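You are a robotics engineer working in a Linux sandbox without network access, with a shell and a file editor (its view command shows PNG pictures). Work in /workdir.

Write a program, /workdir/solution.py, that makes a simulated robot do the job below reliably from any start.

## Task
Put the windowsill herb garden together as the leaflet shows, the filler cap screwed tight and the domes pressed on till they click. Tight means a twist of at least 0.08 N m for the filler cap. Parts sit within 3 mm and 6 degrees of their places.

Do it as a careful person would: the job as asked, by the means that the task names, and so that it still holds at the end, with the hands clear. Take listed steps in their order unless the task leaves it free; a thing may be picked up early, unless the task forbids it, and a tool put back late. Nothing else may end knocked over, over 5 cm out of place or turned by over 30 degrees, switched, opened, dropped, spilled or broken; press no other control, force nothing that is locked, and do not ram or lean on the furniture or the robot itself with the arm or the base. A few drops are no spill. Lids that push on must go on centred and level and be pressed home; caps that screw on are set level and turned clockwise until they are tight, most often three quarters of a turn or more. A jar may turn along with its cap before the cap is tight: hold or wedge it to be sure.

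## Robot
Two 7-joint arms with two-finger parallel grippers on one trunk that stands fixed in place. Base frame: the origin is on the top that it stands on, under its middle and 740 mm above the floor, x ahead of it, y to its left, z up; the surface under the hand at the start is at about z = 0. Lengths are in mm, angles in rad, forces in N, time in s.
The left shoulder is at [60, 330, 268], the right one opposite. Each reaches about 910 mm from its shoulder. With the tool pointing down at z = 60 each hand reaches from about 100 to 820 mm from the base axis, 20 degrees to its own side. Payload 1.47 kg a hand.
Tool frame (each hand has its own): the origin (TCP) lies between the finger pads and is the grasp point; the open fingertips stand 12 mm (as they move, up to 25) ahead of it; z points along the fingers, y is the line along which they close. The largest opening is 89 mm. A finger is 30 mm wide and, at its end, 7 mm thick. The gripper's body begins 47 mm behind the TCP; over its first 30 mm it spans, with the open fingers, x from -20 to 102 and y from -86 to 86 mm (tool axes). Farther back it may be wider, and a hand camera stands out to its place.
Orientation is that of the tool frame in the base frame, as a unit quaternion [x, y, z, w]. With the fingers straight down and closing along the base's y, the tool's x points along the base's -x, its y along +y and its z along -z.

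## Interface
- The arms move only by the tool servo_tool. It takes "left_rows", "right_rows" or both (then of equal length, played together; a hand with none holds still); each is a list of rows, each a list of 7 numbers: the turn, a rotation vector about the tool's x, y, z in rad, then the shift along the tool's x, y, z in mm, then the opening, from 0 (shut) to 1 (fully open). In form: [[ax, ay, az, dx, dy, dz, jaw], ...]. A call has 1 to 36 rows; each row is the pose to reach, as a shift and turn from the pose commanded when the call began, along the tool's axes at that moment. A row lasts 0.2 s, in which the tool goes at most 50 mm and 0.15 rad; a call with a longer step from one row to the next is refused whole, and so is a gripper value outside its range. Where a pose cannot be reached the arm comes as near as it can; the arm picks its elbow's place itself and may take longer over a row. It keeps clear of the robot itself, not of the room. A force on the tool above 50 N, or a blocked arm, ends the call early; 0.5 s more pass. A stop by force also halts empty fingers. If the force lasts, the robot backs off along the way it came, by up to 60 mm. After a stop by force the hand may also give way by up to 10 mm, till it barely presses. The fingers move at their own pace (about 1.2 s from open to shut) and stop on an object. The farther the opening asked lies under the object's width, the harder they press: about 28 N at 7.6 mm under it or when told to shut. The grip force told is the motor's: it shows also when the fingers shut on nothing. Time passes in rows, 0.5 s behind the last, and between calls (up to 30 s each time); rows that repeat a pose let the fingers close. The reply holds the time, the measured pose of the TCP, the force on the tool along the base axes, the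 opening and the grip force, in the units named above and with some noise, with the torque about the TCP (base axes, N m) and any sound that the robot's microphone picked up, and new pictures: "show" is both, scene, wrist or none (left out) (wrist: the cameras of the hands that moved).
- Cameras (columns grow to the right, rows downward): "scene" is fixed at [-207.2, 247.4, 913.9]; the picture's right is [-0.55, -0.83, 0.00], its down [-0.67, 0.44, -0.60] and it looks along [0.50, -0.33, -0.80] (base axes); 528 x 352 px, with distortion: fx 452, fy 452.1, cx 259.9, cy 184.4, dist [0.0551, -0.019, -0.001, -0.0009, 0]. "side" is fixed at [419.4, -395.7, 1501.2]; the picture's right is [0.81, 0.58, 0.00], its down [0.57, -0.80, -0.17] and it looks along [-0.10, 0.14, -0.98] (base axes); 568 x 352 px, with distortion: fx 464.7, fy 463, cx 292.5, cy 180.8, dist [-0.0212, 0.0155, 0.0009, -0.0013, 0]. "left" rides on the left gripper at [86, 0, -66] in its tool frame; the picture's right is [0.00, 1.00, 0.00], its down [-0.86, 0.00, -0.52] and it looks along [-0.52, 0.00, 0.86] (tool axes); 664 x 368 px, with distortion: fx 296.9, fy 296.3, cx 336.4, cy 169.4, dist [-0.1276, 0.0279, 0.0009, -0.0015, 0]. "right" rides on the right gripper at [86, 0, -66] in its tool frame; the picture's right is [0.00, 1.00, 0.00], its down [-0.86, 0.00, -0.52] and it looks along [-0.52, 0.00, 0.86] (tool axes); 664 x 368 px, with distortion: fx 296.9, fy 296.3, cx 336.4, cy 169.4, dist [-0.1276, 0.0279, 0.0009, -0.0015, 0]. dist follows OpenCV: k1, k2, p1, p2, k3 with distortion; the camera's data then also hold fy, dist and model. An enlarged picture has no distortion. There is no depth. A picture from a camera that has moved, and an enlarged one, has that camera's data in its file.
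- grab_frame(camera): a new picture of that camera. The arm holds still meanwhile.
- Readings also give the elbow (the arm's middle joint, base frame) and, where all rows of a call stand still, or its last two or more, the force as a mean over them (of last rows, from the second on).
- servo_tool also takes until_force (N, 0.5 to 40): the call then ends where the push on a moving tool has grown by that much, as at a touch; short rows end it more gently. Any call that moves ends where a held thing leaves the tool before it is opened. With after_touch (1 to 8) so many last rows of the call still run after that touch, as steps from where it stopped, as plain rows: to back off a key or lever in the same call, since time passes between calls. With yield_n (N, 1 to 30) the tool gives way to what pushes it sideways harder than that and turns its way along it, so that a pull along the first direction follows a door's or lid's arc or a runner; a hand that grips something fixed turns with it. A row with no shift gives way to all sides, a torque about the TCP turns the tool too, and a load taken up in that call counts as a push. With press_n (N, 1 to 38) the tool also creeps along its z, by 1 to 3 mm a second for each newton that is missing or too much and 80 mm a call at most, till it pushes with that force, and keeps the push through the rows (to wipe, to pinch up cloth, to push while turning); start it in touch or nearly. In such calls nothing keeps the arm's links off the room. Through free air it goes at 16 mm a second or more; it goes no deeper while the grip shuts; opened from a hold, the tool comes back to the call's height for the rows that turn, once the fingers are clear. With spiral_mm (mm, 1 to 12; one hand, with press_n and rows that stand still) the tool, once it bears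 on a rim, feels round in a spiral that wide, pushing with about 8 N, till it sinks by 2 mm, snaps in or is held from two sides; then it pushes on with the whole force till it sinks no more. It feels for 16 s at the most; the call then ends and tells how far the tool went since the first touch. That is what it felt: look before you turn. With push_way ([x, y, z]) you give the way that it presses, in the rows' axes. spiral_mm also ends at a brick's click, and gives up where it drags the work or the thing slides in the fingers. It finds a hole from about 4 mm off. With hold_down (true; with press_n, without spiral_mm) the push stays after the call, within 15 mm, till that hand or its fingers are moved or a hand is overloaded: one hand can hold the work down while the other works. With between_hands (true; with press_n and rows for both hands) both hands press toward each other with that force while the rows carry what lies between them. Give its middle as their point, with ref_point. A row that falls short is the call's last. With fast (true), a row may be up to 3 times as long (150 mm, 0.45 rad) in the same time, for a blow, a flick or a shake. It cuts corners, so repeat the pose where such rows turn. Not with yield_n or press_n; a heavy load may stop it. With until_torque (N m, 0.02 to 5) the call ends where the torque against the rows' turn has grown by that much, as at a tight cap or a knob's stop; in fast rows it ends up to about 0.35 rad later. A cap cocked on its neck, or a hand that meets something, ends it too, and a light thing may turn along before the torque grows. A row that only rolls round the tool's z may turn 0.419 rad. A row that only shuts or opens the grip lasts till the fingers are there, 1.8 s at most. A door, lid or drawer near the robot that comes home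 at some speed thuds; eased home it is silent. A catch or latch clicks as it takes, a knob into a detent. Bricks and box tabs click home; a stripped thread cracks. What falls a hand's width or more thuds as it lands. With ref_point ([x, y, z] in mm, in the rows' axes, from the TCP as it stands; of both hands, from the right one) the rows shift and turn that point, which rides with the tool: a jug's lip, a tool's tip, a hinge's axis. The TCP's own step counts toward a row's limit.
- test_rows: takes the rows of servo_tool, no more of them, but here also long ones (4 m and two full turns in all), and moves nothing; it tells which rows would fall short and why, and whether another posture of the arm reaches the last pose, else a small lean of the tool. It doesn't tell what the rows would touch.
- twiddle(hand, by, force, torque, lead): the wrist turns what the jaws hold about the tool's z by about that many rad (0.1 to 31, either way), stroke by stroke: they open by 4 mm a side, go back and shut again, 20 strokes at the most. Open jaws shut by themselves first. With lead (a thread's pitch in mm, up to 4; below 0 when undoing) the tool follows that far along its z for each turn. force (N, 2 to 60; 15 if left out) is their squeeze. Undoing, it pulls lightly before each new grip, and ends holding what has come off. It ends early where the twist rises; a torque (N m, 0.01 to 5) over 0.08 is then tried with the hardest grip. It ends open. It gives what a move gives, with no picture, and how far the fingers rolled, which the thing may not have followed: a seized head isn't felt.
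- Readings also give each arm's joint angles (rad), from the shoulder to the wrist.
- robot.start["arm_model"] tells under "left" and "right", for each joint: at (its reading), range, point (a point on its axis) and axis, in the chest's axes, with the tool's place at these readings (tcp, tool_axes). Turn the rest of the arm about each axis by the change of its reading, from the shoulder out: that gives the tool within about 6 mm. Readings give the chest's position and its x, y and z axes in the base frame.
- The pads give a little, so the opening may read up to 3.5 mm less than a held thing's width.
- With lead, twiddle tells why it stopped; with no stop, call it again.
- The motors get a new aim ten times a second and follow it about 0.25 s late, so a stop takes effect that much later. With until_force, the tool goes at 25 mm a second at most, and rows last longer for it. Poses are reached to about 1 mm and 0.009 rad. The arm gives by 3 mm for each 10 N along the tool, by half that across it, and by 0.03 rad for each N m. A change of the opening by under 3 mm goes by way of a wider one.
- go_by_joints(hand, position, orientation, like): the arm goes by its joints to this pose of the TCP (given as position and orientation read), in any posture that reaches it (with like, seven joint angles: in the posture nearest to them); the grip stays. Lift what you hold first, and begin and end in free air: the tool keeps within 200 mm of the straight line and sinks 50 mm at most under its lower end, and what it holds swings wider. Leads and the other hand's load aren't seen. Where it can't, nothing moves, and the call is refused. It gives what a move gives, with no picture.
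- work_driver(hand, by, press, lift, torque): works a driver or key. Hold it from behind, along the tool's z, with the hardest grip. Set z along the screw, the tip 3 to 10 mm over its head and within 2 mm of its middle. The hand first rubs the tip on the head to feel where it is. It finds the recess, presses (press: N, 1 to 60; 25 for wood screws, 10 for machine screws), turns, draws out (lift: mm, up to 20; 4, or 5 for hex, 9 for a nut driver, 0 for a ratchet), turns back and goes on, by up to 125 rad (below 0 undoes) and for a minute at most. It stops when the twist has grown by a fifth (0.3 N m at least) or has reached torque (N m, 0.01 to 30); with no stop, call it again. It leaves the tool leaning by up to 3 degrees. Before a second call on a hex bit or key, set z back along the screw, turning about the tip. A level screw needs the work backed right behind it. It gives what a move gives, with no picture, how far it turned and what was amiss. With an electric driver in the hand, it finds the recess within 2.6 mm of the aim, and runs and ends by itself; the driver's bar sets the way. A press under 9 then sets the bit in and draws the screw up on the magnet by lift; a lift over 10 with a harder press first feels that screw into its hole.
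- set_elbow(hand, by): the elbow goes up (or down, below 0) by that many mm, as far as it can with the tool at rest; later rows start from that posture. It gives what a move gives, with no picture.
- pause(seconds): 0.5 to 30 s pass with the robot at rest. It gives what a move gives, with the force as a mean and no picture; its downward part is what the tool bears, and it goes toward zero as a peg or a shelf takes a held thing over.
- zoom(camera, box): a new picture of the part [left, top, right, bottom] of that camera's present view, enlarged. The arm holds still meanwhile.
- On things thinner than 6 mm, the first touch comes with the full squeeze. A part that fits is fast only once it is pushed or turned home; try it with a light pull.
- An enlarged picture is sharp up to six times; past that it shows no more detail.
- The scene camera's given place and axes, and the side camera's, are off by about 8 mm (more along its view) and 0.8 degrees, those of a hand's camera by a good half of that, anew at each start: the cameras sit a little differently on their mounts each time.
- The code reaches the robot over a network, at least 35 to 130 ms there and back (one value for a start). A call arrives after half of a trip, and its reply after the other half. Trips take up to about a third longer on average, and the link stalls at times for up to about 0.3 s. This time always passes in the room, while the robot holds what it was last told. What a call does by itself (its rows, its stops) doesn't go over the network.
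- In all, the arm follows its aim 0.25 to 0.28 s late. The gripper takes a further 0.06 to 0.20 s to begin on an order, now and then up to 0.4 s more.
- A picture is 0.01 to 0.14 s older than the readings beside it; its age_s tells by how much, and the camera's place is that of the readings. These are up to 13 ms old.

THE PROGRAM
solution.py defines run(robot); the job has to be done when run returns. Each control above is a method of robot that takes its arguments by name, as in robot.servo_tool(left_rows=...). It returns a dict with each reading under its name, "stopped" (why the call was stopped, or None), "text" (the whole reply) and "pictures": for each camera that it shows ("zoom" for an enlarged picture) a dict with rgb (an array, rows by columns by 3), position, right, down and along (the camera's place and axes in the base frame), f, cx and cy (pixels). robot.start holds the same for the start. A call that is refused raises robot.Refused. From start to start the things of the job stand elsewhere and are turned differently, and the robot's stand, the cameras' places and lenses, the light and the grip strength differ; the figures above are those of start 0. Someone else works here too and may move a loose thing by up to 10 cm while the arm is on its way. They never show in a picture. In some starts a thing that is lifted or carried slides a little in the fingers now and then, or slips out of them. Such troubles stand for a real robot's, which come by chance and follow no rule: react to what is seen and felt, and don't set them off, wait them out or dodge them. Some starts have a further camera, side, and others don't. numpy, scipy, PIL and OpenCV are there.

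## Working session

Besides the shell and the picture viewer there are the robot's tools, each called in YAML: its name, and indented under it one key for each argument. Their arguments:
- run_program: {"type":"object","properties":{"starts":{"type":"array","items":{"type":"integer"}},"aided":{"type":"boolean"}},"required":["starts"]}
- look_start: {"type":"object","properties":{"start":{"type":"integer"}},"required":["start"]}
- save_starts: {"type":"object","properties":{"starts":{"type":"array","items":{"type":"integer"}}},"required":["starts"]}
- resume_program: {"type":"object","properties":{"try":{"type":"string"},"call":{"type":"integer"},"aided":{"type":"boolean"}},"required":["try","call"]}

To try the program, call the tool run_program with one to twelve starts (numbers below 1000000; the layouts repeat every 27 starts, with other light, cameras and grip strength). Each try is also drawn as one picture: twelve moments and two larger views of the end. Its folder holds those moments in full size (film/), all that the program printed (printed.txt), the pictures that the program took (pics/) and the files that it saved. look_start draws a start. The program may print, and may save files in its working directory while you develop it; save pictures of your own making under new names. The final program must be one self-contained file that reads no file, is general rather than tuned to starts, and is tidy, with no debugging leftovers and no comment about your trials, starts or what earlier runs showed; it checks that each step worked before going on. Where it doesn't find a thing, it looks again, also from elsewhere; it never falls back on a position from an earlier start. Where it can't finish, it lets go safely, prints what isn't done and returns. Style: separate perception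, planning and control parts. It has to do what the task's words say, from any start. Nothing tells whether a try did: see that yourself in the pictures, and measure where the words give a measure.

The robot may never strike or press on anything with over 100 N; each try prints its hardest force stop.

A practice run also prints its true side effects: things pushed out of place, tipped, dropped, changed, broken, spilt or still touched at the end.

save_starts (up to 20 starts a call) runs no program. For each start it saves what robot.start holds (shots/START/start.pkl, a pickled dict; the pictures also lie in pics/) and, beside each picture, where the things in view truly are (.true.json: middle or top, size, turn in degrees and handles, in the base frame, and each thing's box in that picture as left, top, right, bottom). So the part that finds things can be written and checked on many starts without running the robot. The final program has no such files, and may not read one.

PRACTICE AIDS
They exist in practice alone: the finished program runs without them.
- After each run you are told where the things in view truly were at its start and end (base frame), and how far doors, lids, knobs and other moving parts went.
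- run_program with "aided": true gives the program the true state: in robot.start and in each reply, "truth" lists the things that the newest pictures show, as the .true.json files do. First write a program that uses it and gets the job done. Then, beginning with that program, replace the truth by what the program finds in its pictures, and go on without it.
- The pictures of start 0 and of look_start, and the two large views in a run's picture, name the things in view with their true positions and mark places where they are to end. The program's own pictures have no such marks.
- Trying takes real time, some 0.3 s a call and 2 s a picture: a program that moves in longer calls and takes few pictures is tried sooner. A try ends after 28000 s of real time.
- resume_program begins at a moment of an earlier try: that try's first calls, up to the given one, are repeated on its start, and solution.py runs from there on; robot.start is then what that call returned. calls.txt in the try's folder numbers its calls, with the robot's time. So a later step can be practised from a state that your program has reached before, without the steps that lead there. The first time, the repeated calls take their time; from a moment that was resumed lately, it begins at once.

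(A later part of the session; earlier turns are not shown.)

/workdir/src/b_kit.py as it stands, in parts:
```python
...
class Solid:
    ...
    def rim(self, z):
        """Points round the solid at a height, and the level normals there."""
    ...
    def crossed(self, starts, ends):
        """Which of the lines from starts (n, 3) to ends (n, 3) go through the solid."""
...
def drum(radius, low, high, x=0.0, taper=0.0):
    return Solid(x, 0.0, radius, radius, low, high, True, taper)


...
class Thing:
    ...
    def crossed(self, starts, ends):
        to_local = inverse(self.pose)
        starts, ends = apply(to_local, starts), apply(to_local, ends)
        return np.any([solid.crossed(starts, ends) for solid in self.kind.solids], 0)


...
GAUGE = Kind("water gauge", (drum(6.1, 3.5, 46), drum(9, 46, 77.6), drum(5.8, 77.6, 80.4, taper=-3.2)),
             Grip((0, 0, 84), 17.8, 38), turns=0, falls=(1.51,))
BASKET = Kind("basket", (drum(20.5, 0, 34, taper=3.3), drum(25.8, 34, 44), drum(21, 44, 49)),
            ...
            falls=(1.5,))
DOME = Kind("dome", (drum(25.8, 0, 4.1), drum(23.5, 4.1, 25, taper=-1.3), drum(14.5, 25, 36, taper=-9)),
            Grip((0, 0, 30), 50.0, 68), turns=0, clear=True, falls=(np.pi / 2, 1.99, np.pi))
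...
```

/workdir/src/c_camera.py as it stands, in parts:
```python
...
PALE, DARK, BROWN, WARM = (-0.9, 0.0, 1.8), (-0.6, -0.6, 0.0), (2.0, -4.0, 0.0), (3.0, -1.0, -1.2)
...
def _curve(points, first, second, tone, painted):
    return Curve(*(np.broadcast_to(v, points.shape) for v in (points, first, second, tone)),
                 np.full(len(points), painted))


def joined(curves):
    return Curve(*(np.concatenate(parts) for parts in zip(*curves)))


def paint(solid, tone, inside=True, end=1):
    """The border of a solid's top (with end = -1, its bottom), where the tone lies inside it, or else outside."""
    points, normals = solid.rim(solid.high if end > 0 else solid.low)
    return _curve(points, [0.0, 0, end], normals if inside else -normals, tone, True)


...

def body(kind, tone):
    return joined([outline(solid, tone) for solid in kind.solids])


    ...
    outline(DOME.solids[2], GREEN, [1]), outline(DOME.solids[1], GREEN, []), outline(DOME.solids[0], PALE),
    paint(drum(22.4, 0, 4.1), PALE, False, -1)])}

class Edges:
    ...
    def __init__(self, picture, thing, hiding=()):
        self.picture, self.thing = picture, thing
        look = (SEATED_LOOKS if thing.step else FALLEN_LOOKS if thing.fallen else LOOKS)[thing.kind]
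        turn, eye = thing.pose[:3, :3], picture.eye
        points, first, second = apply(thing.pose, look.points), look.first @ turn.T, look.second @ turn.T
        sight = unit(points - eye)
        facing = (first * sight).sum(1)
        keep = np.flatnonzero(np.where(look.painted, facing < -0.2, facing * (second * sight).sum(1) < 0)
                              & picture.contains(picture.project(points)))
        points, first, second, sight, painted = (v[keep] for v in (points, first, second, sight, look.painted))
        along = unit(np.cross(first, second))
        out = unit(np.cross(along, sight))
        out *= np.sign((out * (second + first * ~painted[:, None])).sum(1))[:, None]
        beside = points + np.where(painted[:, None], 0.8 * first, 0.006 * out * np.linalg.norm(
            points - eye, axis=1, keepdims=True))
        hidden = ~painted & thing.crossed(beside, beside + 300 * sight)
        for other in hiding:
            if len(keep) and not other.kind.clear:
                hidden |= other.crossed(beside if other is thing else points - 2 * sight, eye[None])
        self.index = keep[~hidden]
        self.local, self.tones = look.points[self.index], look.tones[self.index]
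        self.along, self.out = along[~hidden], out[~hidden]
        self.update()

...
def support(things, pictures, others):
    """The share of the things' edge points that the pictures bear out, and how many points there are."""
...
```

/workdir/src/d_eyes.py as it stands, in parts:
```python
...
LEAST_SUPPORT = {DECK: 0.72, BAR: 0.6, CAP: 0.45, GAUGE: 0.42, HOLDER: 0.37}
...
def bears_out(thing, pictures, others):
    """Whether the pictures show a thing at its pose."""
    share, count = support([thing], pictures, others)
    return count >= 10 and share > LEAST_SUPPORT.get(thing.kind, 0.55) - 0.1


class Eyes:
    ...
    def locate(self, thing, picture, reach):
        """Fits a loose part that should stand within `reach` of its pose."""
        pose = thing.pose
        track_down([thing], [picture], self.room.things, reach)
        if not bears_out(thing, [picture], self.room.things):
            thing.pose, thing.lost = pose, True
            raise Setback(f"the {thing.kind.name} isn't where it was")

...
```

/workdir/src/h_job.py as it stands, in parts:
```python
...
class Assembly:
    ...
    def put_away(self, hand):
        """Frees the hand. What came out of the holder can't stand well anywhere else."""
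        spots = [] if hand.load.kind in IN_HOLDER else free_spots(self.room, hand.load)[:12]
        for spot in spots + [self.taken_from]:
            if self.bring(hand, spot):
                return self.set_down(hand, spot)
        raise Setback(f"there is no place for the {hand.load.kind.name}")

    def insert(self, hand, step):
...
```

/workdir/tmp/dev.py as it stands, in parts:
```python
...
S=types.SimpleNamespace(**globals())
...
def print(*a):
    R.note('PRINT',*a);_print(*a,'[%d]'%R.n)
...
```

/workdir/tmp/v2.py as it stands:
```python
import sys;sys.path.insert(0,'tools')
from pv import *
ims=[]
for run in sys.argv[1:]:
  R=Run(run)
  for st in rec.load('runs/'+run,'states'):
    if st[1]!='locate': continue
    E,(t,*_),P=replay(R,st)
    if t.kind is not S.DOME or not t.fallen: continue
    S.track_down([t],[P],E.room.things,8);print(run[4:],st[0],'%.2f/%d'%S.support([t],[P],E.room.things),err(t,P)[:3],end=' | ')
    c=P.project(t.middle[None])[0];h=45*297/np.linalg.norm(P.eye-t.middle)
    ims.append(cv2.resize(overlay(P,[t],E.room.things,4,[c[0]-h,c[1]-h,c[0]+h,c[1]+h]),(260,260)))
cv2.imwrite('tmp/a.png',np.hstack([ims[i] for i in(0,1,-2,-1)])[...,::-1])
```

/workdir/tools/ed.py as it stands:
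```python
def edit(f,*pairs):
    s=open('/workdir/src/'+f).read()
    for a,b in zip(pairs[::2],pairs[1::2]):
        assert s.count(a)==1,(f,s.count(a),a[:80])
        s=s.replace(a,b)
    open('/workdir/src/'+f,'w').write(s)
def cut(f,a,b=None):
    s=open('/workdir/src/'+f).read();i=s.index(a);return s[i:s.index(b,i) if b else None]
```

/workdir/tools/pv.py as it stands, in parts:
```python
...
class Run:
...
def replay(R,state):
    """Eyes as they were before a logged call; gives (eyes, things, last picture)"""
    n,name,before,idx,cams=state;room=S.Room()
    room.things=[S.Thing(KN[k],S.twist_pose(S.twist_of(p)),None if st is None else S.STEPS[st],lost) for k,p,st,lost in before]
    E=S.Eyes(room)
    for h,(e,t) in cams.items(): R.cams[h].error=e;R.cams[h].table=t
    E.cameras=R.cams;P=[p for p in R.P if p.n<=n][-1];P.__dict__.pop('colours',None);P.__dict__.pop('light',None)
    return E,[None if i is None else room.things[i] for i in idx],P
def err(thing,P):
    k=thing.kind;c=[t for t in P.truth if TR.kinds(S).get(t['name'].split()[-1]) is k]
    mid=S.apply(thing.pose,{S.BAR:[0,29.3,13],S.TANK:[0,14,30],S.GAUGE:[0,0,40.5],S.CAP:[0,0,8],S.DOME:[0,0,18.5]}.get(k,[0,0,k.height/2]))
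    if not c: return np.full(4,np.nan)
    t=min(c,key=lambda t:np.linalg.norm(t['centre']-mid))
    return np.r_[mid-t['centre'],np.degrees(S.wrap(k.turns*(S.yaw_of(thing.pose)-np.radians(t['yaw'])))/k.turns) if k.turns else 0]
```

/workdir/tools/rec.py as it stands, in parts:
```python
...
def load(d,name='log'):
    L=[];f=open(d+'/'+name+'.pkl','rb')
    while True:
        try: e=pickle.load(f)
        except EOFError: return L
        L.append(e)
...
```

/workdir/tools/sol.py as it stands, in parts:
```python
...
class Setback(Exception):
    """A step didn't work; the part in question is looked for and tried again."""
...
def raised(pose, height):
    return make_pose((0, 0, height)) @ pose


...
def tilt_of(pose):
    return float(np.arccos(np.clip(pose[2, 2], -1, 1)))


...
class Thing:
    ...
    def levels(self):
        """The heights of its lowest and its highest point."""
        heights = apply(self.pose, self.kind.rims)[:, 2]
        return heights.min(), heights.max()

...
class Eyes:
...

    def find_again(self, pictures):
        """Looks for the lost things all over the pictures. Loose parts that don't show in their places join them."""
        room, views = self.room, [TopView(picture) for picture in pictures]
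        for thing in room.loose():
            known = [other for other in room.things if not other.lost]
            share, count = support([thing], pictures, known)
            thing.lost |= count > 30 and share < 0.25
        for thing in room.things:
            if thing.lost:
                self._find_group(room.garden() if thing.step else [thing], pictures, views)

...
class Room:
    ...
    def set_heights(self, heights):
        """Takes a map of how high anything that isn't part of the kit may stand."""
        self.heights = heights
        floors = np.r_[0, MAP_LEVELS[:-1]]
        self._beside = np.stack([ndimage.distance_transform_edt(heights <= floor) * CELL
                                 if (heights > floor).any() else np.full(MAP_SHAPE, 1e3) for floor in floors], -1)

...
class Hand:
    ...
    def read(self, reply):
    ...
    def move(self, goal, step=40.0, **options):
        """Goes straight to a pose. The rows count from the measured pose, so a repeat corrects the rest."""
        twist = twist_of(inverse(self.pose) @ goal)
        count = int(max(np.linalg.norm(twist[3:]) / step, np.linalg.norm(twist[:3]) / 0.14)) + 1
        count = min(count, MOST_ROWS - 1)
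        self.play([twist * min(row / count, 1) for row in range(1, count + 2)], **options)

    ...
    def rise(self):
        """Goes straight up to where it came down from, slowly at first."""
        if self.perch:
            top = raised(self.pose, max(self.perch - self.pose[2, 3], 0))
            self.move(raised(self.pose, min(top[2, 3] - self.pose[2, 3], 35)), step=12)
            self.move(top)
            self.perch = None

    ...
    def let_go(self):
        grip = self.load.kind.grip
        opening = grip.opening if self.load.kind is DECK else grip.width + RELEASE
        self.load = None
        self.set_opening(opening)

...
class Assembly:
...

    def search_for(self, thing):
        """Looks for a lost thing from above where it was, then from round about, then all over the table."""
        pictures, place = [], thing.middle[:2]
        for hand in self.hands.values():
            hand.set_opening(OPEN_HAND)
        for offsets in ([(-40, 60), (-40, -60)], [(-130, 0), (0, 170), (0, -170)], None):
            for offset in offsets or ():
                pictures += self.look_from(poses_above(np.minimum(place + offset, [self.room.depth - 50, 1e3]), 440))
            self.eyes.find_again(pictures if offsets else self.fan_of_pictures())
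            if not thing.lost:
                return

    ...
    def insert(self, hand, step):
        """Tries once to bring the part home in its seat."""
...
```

View /workdir/tmp/a.png

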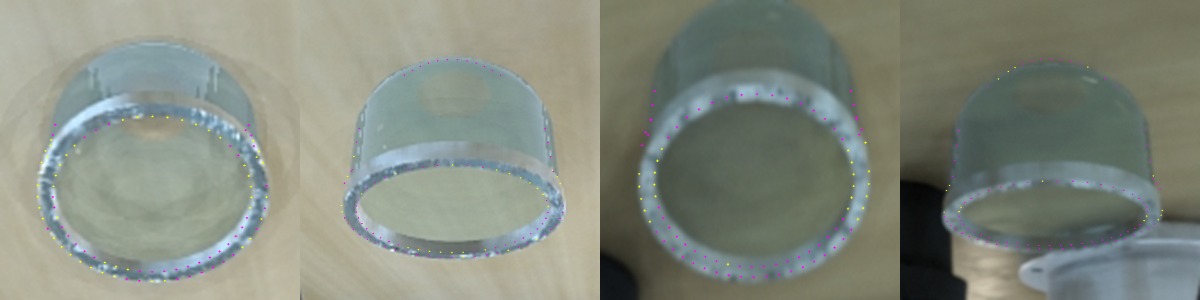

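```bash
cd /workdir && python3 - <<'E'
import sys;sys.path.insert(0,'tools')
from ed import *
edit('b_kit.py','drum(14.5, 25, 36, taper=-9)','drum(14.5, 25, 37, taper=-9)','falls=(1.51,)','falls=(1.56,)')
edit('c_camera.py','''def body(kind, tone):''','''def bore(solid, tone):
    """The rims of a hole that has a solid's shape."""
    rims = [solid.rim(solid.low), solid.rim(solid.high)]
    return joined([_curve(points, [0.0, 0, end], -normals, tone, False) for end, (points, normals) in zip((-1, 1), rims)])


def body(kind, tone):''','paint(drum(22.4, 0, 4.1), PALE, False, -1)','bore(drum(22.4, 0, 4.1), PALE)',
'hidden = ~painted & thing.crossed(beside, beside + 300 * sight)','hidden = ~painted & (not thing.kind.clear) & thing.crossed(beside, beside + 300 * sight)')
E
python3 build.py >/dev/null; python3 tmp/v2.py 017_start15 016_start6 016_start0 016_start4 016_start5 016_start11 | sed 's/start//g; s/  */ /g' | tr '|' '\n' | awk 'NR%3!=0' | tr '\n' '|'; echo; cat > tmp/v4.py <<'E'
import sys;sys.path.insert(0,'tools')
from pv import *
# replay every find_again of the given runs for some kinds
kinds=sys.argv[1].split(',')
for run in sys.argv[2:]:
  R=Run(run);H=pickle.load(open('runs/%s/heights.pkl'%run,'rb'));k=0
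  for st in rec.load('runs/'+run,'states'):
    if st[1]!='find_again': continue
    E,_,P=replay(R,st);E.room.set_heights(H);L=[t for t in E.room.things if t.lost and t.kind.name.split()[-1] in kinds]
    if not L or k>=2: continue
    k+=1;ps=[p for p in R.P if p.n<=st[0]];i=len(ps)
    while ps[i-1].label.startswith('search_for') and len(ps)-i<2:i-=1
    E.find_again(ps[i:])
    for t in L:
        c=[x for x in P.truth if TR.kinds(S).get(x['name'].split()[-1]) is t.kind];c.sort(key=lambda x:np.linalg.norm(x['centre']-t.middle))
        print(run[4:],st[0],t.kind.name,'lost' if t.lost else '','%.2f/%d'%S.support([t],ps[i:],E.room.things),err(t,P)[:3].round(1),'tilt %.0f/%s'%(np.degrees(S.tilt_of(t.pose)),c and c[0]['tilt']))
E
python3 tmp/v4.py cap,dome 016_start{0,1,2,3,4,5,6,7,8,9,10,11}
```

```text
15 501 0.94/96 [ 0.59 0.43 -0.5 ] | 15 503 0.86/104 [ 0.86 0.17 -0.5 ] | 15 539 0.41/116 [-0.63 0.97 -0.5 ] | 15 550 0.70/104 [-0.45 -0.08 -0.5 ] | 15 563 0.71/104 [ 0.12 0.18 -0.5 ] | 15 565 0.39/116 [-0.65 0.97 -0.5 ] | 15 578 0.39/116 [-0.5 0.53 -0.5 ] | 15 589 0.70/104 [-0.44 0.17 -0.5 ] | 15 602 0.60/104 [ 0.01 0.53 -0.5 ] | 15 604 0.33/116 [-0.12 0.44 -0.5 ] | 15 617 0.34/116 [-0.12 1.37 -0.5 ] | 15 628 0.73/104 [-0.06 0.43 -0.5 ] | 6 60 0.82/104 [-1.53 0.42 -0.5 ] | 6 62 0.39/119 [-2.36 1.18 -0.5 ] | 6 75 0.45/119 [-2.58 0.97 -0.5 ] | 6 86 0.85/104 [-1.16 0.2 -0.5 ] | 6 99 0.81/104 [-1.44 0.34 -0.5 ] | 6 101 0.55/119 [-1.54 0.49 -0.5 ] | 6 114 0.48/119 [-2.45 1.08 -0.5 ] | 6 125 0.84/104 [-1.29 0.44 -0.5 ] | 0 61 0.62/80 [-1. 1.81 -1.5 ] | 0 63 0.83/24 [-1.6 2.3 -1.5] | 0 94 0.96/25 [-0.51 0.77 -0.9 ] | 0 122 0.75/75 [-0.49 -0.11 0.14] | 0 154 0.80/75 [0.44 0.42 0.57] | 0 156 0.72/25 [ 0.85 -0.27 0.56] | 0 186 0.88/25 [ 0.56 -1.5 0.56] | 0 217 0.68/72 [-0.02 -0.12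 0.4 ] | 4 168 0.61/104 [ 0.4 -0.51 -0.5 ] | 4 170 0.50/117 [ 0.74 -0.71 -0.5 ] | 4 209 0.84/96 [-0.47 0.21 0.46] | 4 228 0.61/104 [-0.45 0.45 0.45] | 4 255 0.61/104 [ 0.11 -0.04 0.61] | 4 257 0.47/117 [-0.19 0.5 0.61] | 4 270 0.54/117 [-0.42 0.52 0.61] | 4 303 0.93/96 [-0.25 -0.42 0.73] | 11 118 0.60/90 [ 0.34 -0.35 -0.5 ] | 11 120 0.74/27 [ 2.54 -2. -0.5 ] | 11 152 0.62/26 [ 3. -2.24 -0.5 ] | 11 179 0.57/87 [ 0.89 -0.64 -0.5 ] | 11 192 0.58/86 [ 0.6 -0.48 -0.5 ] | 11 194 0.56/25 [ 3.58 -2.68 -0.5 ] | 11 235 0.45/44 [ 2.71 -3.01 -0.5 ] | 11 266 0.60/86 [ 0.58 -0.94 -0.5 ] | |
start0 54 dome  0.87/179 [-0.8  1.2 -0.5] tilt 180/176
start0 88 dome  0.87/176 [-0.5  1.3 -0.9] tilt 180/178
start1 160 filler cap  0.98/174 [-0.6 -0.3 -0.5] tilt 180/180
start2 91 filler cap  1.00/174 [-0.1 -0.3 -0.5] tilt 180/180
start2 319 dome  1.00/74 [0.1 0.1 0.5] tilt 0/0
start3 136 dome  0.94/192 [-0.1  0.3  0.5] tilt 0/0
start4 164 dome  0.96/208 [ 0.4 -0.2  0.5] tilt 180/180
start4 196 dome  0.91/208 [ 0.1 -0.1  0.5] tilt 180/180
start5 102 dome  0.99/192 [0.2 0.6 0.5] tilt 0/0
start6 56 dome  0.96/200 [0.4 0.5 0.5] tilt 180/180
start6 69 dome  0.91/208 [ 0.3  0.8 -0.5] tilt 180/180
start8 84 filler cap  0.88/98 [-0.1 -0.3 -0. ] tilt 0/0
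start8 300 dome  0.93/192 [0.2 0.5 0.5] tilt 0/0
start9 57 filler cap  0.99/98 [-0.7 -0.7 -0. ] tilt 0/0
start9 257 dome  0.93/192 [ 0.4 -0.3  0.6] tilt 0/0
start10 153 dome  0.96/192 [-0.2  0.3  0.6] tilt 0/0
start11 110 dome  0.84/199 [-0.8 -0.2  0.5] tilt 180/180
start11 146 dome  0.76/200 [-0.1  0.6  0.5] tilt 180/180
```

```bash
cd /workdir && cat runs/017_start*/trace.txt | grep "> locate" | grep -v "tilt 180" | sed 's/.*locate //; s/ err.*//; s/lamp //; s/water //; s/filler //; s/\// /' | awk '{k=$1; n[k]++; if(!(k in m)||$3<m[k])m[k]=$3; if($2>0.3&&(!(k in s)||$2<s[k]))s[k]=$2} END{for(k in n)print k,n[k],"mincount",m[k],"minshare",s[k]}' | tr '\n' ';'; echo; for s in 4 7; do grep -B4 "fingers don't\|PRINT DROP" runs/016_start$s/trace.txt >/dev/null; done; grep -h "stopped in row" runs/016_start{4,7}/trace.txt | head -0; python3 - <<'E'
import re
for s in (4,7):
    L=open('/workdir/runs/016_start%d/trace.txt'%s).read().split('\n')
    for i,l in enumerate(L):
        if "until_force': 5" in l and 'stopped' in l and '[0.0, 0.0, 0.0, 0.0, 0.0, 0.0, 0.0]' not in L[i+1]+L[i+2]+L[i+3]:
            print(s,[x for x in L[i-4:i] if 'locate' in x][-1][:90]);print('  ',re.sub(r'T \[.*?\]','',l)[:150])
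E
```

```text
gauge 22 mincount 38 minshare 0.95;basket 80 mincount 62 minshare 0.46;cap 28 mincount 49 minshare 0.86;deck 28 mincount 231 minshare 0.84;dome 70 mincount 96 minshare 0.95;post 20 mincount 88 minshare 0.57;plug 68 mincount 53 minshare 0.87;bar 20 mincount 87 minshare 0.70;
4    > locate dome 0.94/50 err [-0.5  0.2  0.5] tilt 179.7/180
   211 servo r 351.3 [449.5, 141.1, 51.4] F [-0.3, 0.0, 0.3]  gap 67.4 rows8 [-0.0, -0.0, -0.0, -27.73, 0.27, 17.73, 0.76] {'until_force': 5} ["stopped i
4    > locate dome 0.98/50 err [-0.5 -0.4  0.7] tilt 179.7/180
   307 servo l 497.3 [450.0, 141.1, 51.2] F [0.8, -0.3, 1.6]  gap 67.9 rows8 [-0.0, 0.01, -0.0, -27.98, -0.32, 17.86, 0.76] {'until_force': 5} ["stopped 
7    > locate plug 0.73/60 err [-0.2 -0.  -0.1] tilt 85.8/86
   122 servo r 214.9 [278.1, -0.7, 43.5] F [0.5, 1.7, -0.4]  gap 52.1 rows9 [-0.0, 0.0, -0.0, 15.76, -0.46, 31.95, 0.58] {'until_force': 5} ["stopped in 
```

```bash
cd /workdir && python3 - <<'E'
import sys;sys.path.insert(0,'tools')
from ed import *
edit('d_eyes.py','''        """Fits a loose part that should stand within `reach` of its pose."""
        pose = thing.pose
''','''        """Fits a loose part that should stand within `reach` of its pose, unless it is all but hidden."""
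        if support([thing], [picture], self.room.things)[1] < 30:
            return
        pose = thing.pose
''','''    return count >= 10 and share > LEAST_SUPPORT.get(thing.kind, 0.55) - 0.1''',
'''    return count >= 10 and share > (0.28 if thing.fallen else LEAST_SUPPORT.get(thing.kind, 0.55) - 0.12)''')
edit('h_job.py','''        raise Setback(f"there is no place for the {hand.load.kind.name}")
''','''        hand.load.lost, hand.perch = True, hand.pose[2, 3]     # with no way to any of them, it goes straight down
        hand.move(raised(hand.pose, -hand.load.levels[0]), until_force=3)
        hand.let_go()
        hand.rise()
''')
E
python3 build.py tmp/dev.py && python3 -c "import solution"
```

```text
2108 lines
```

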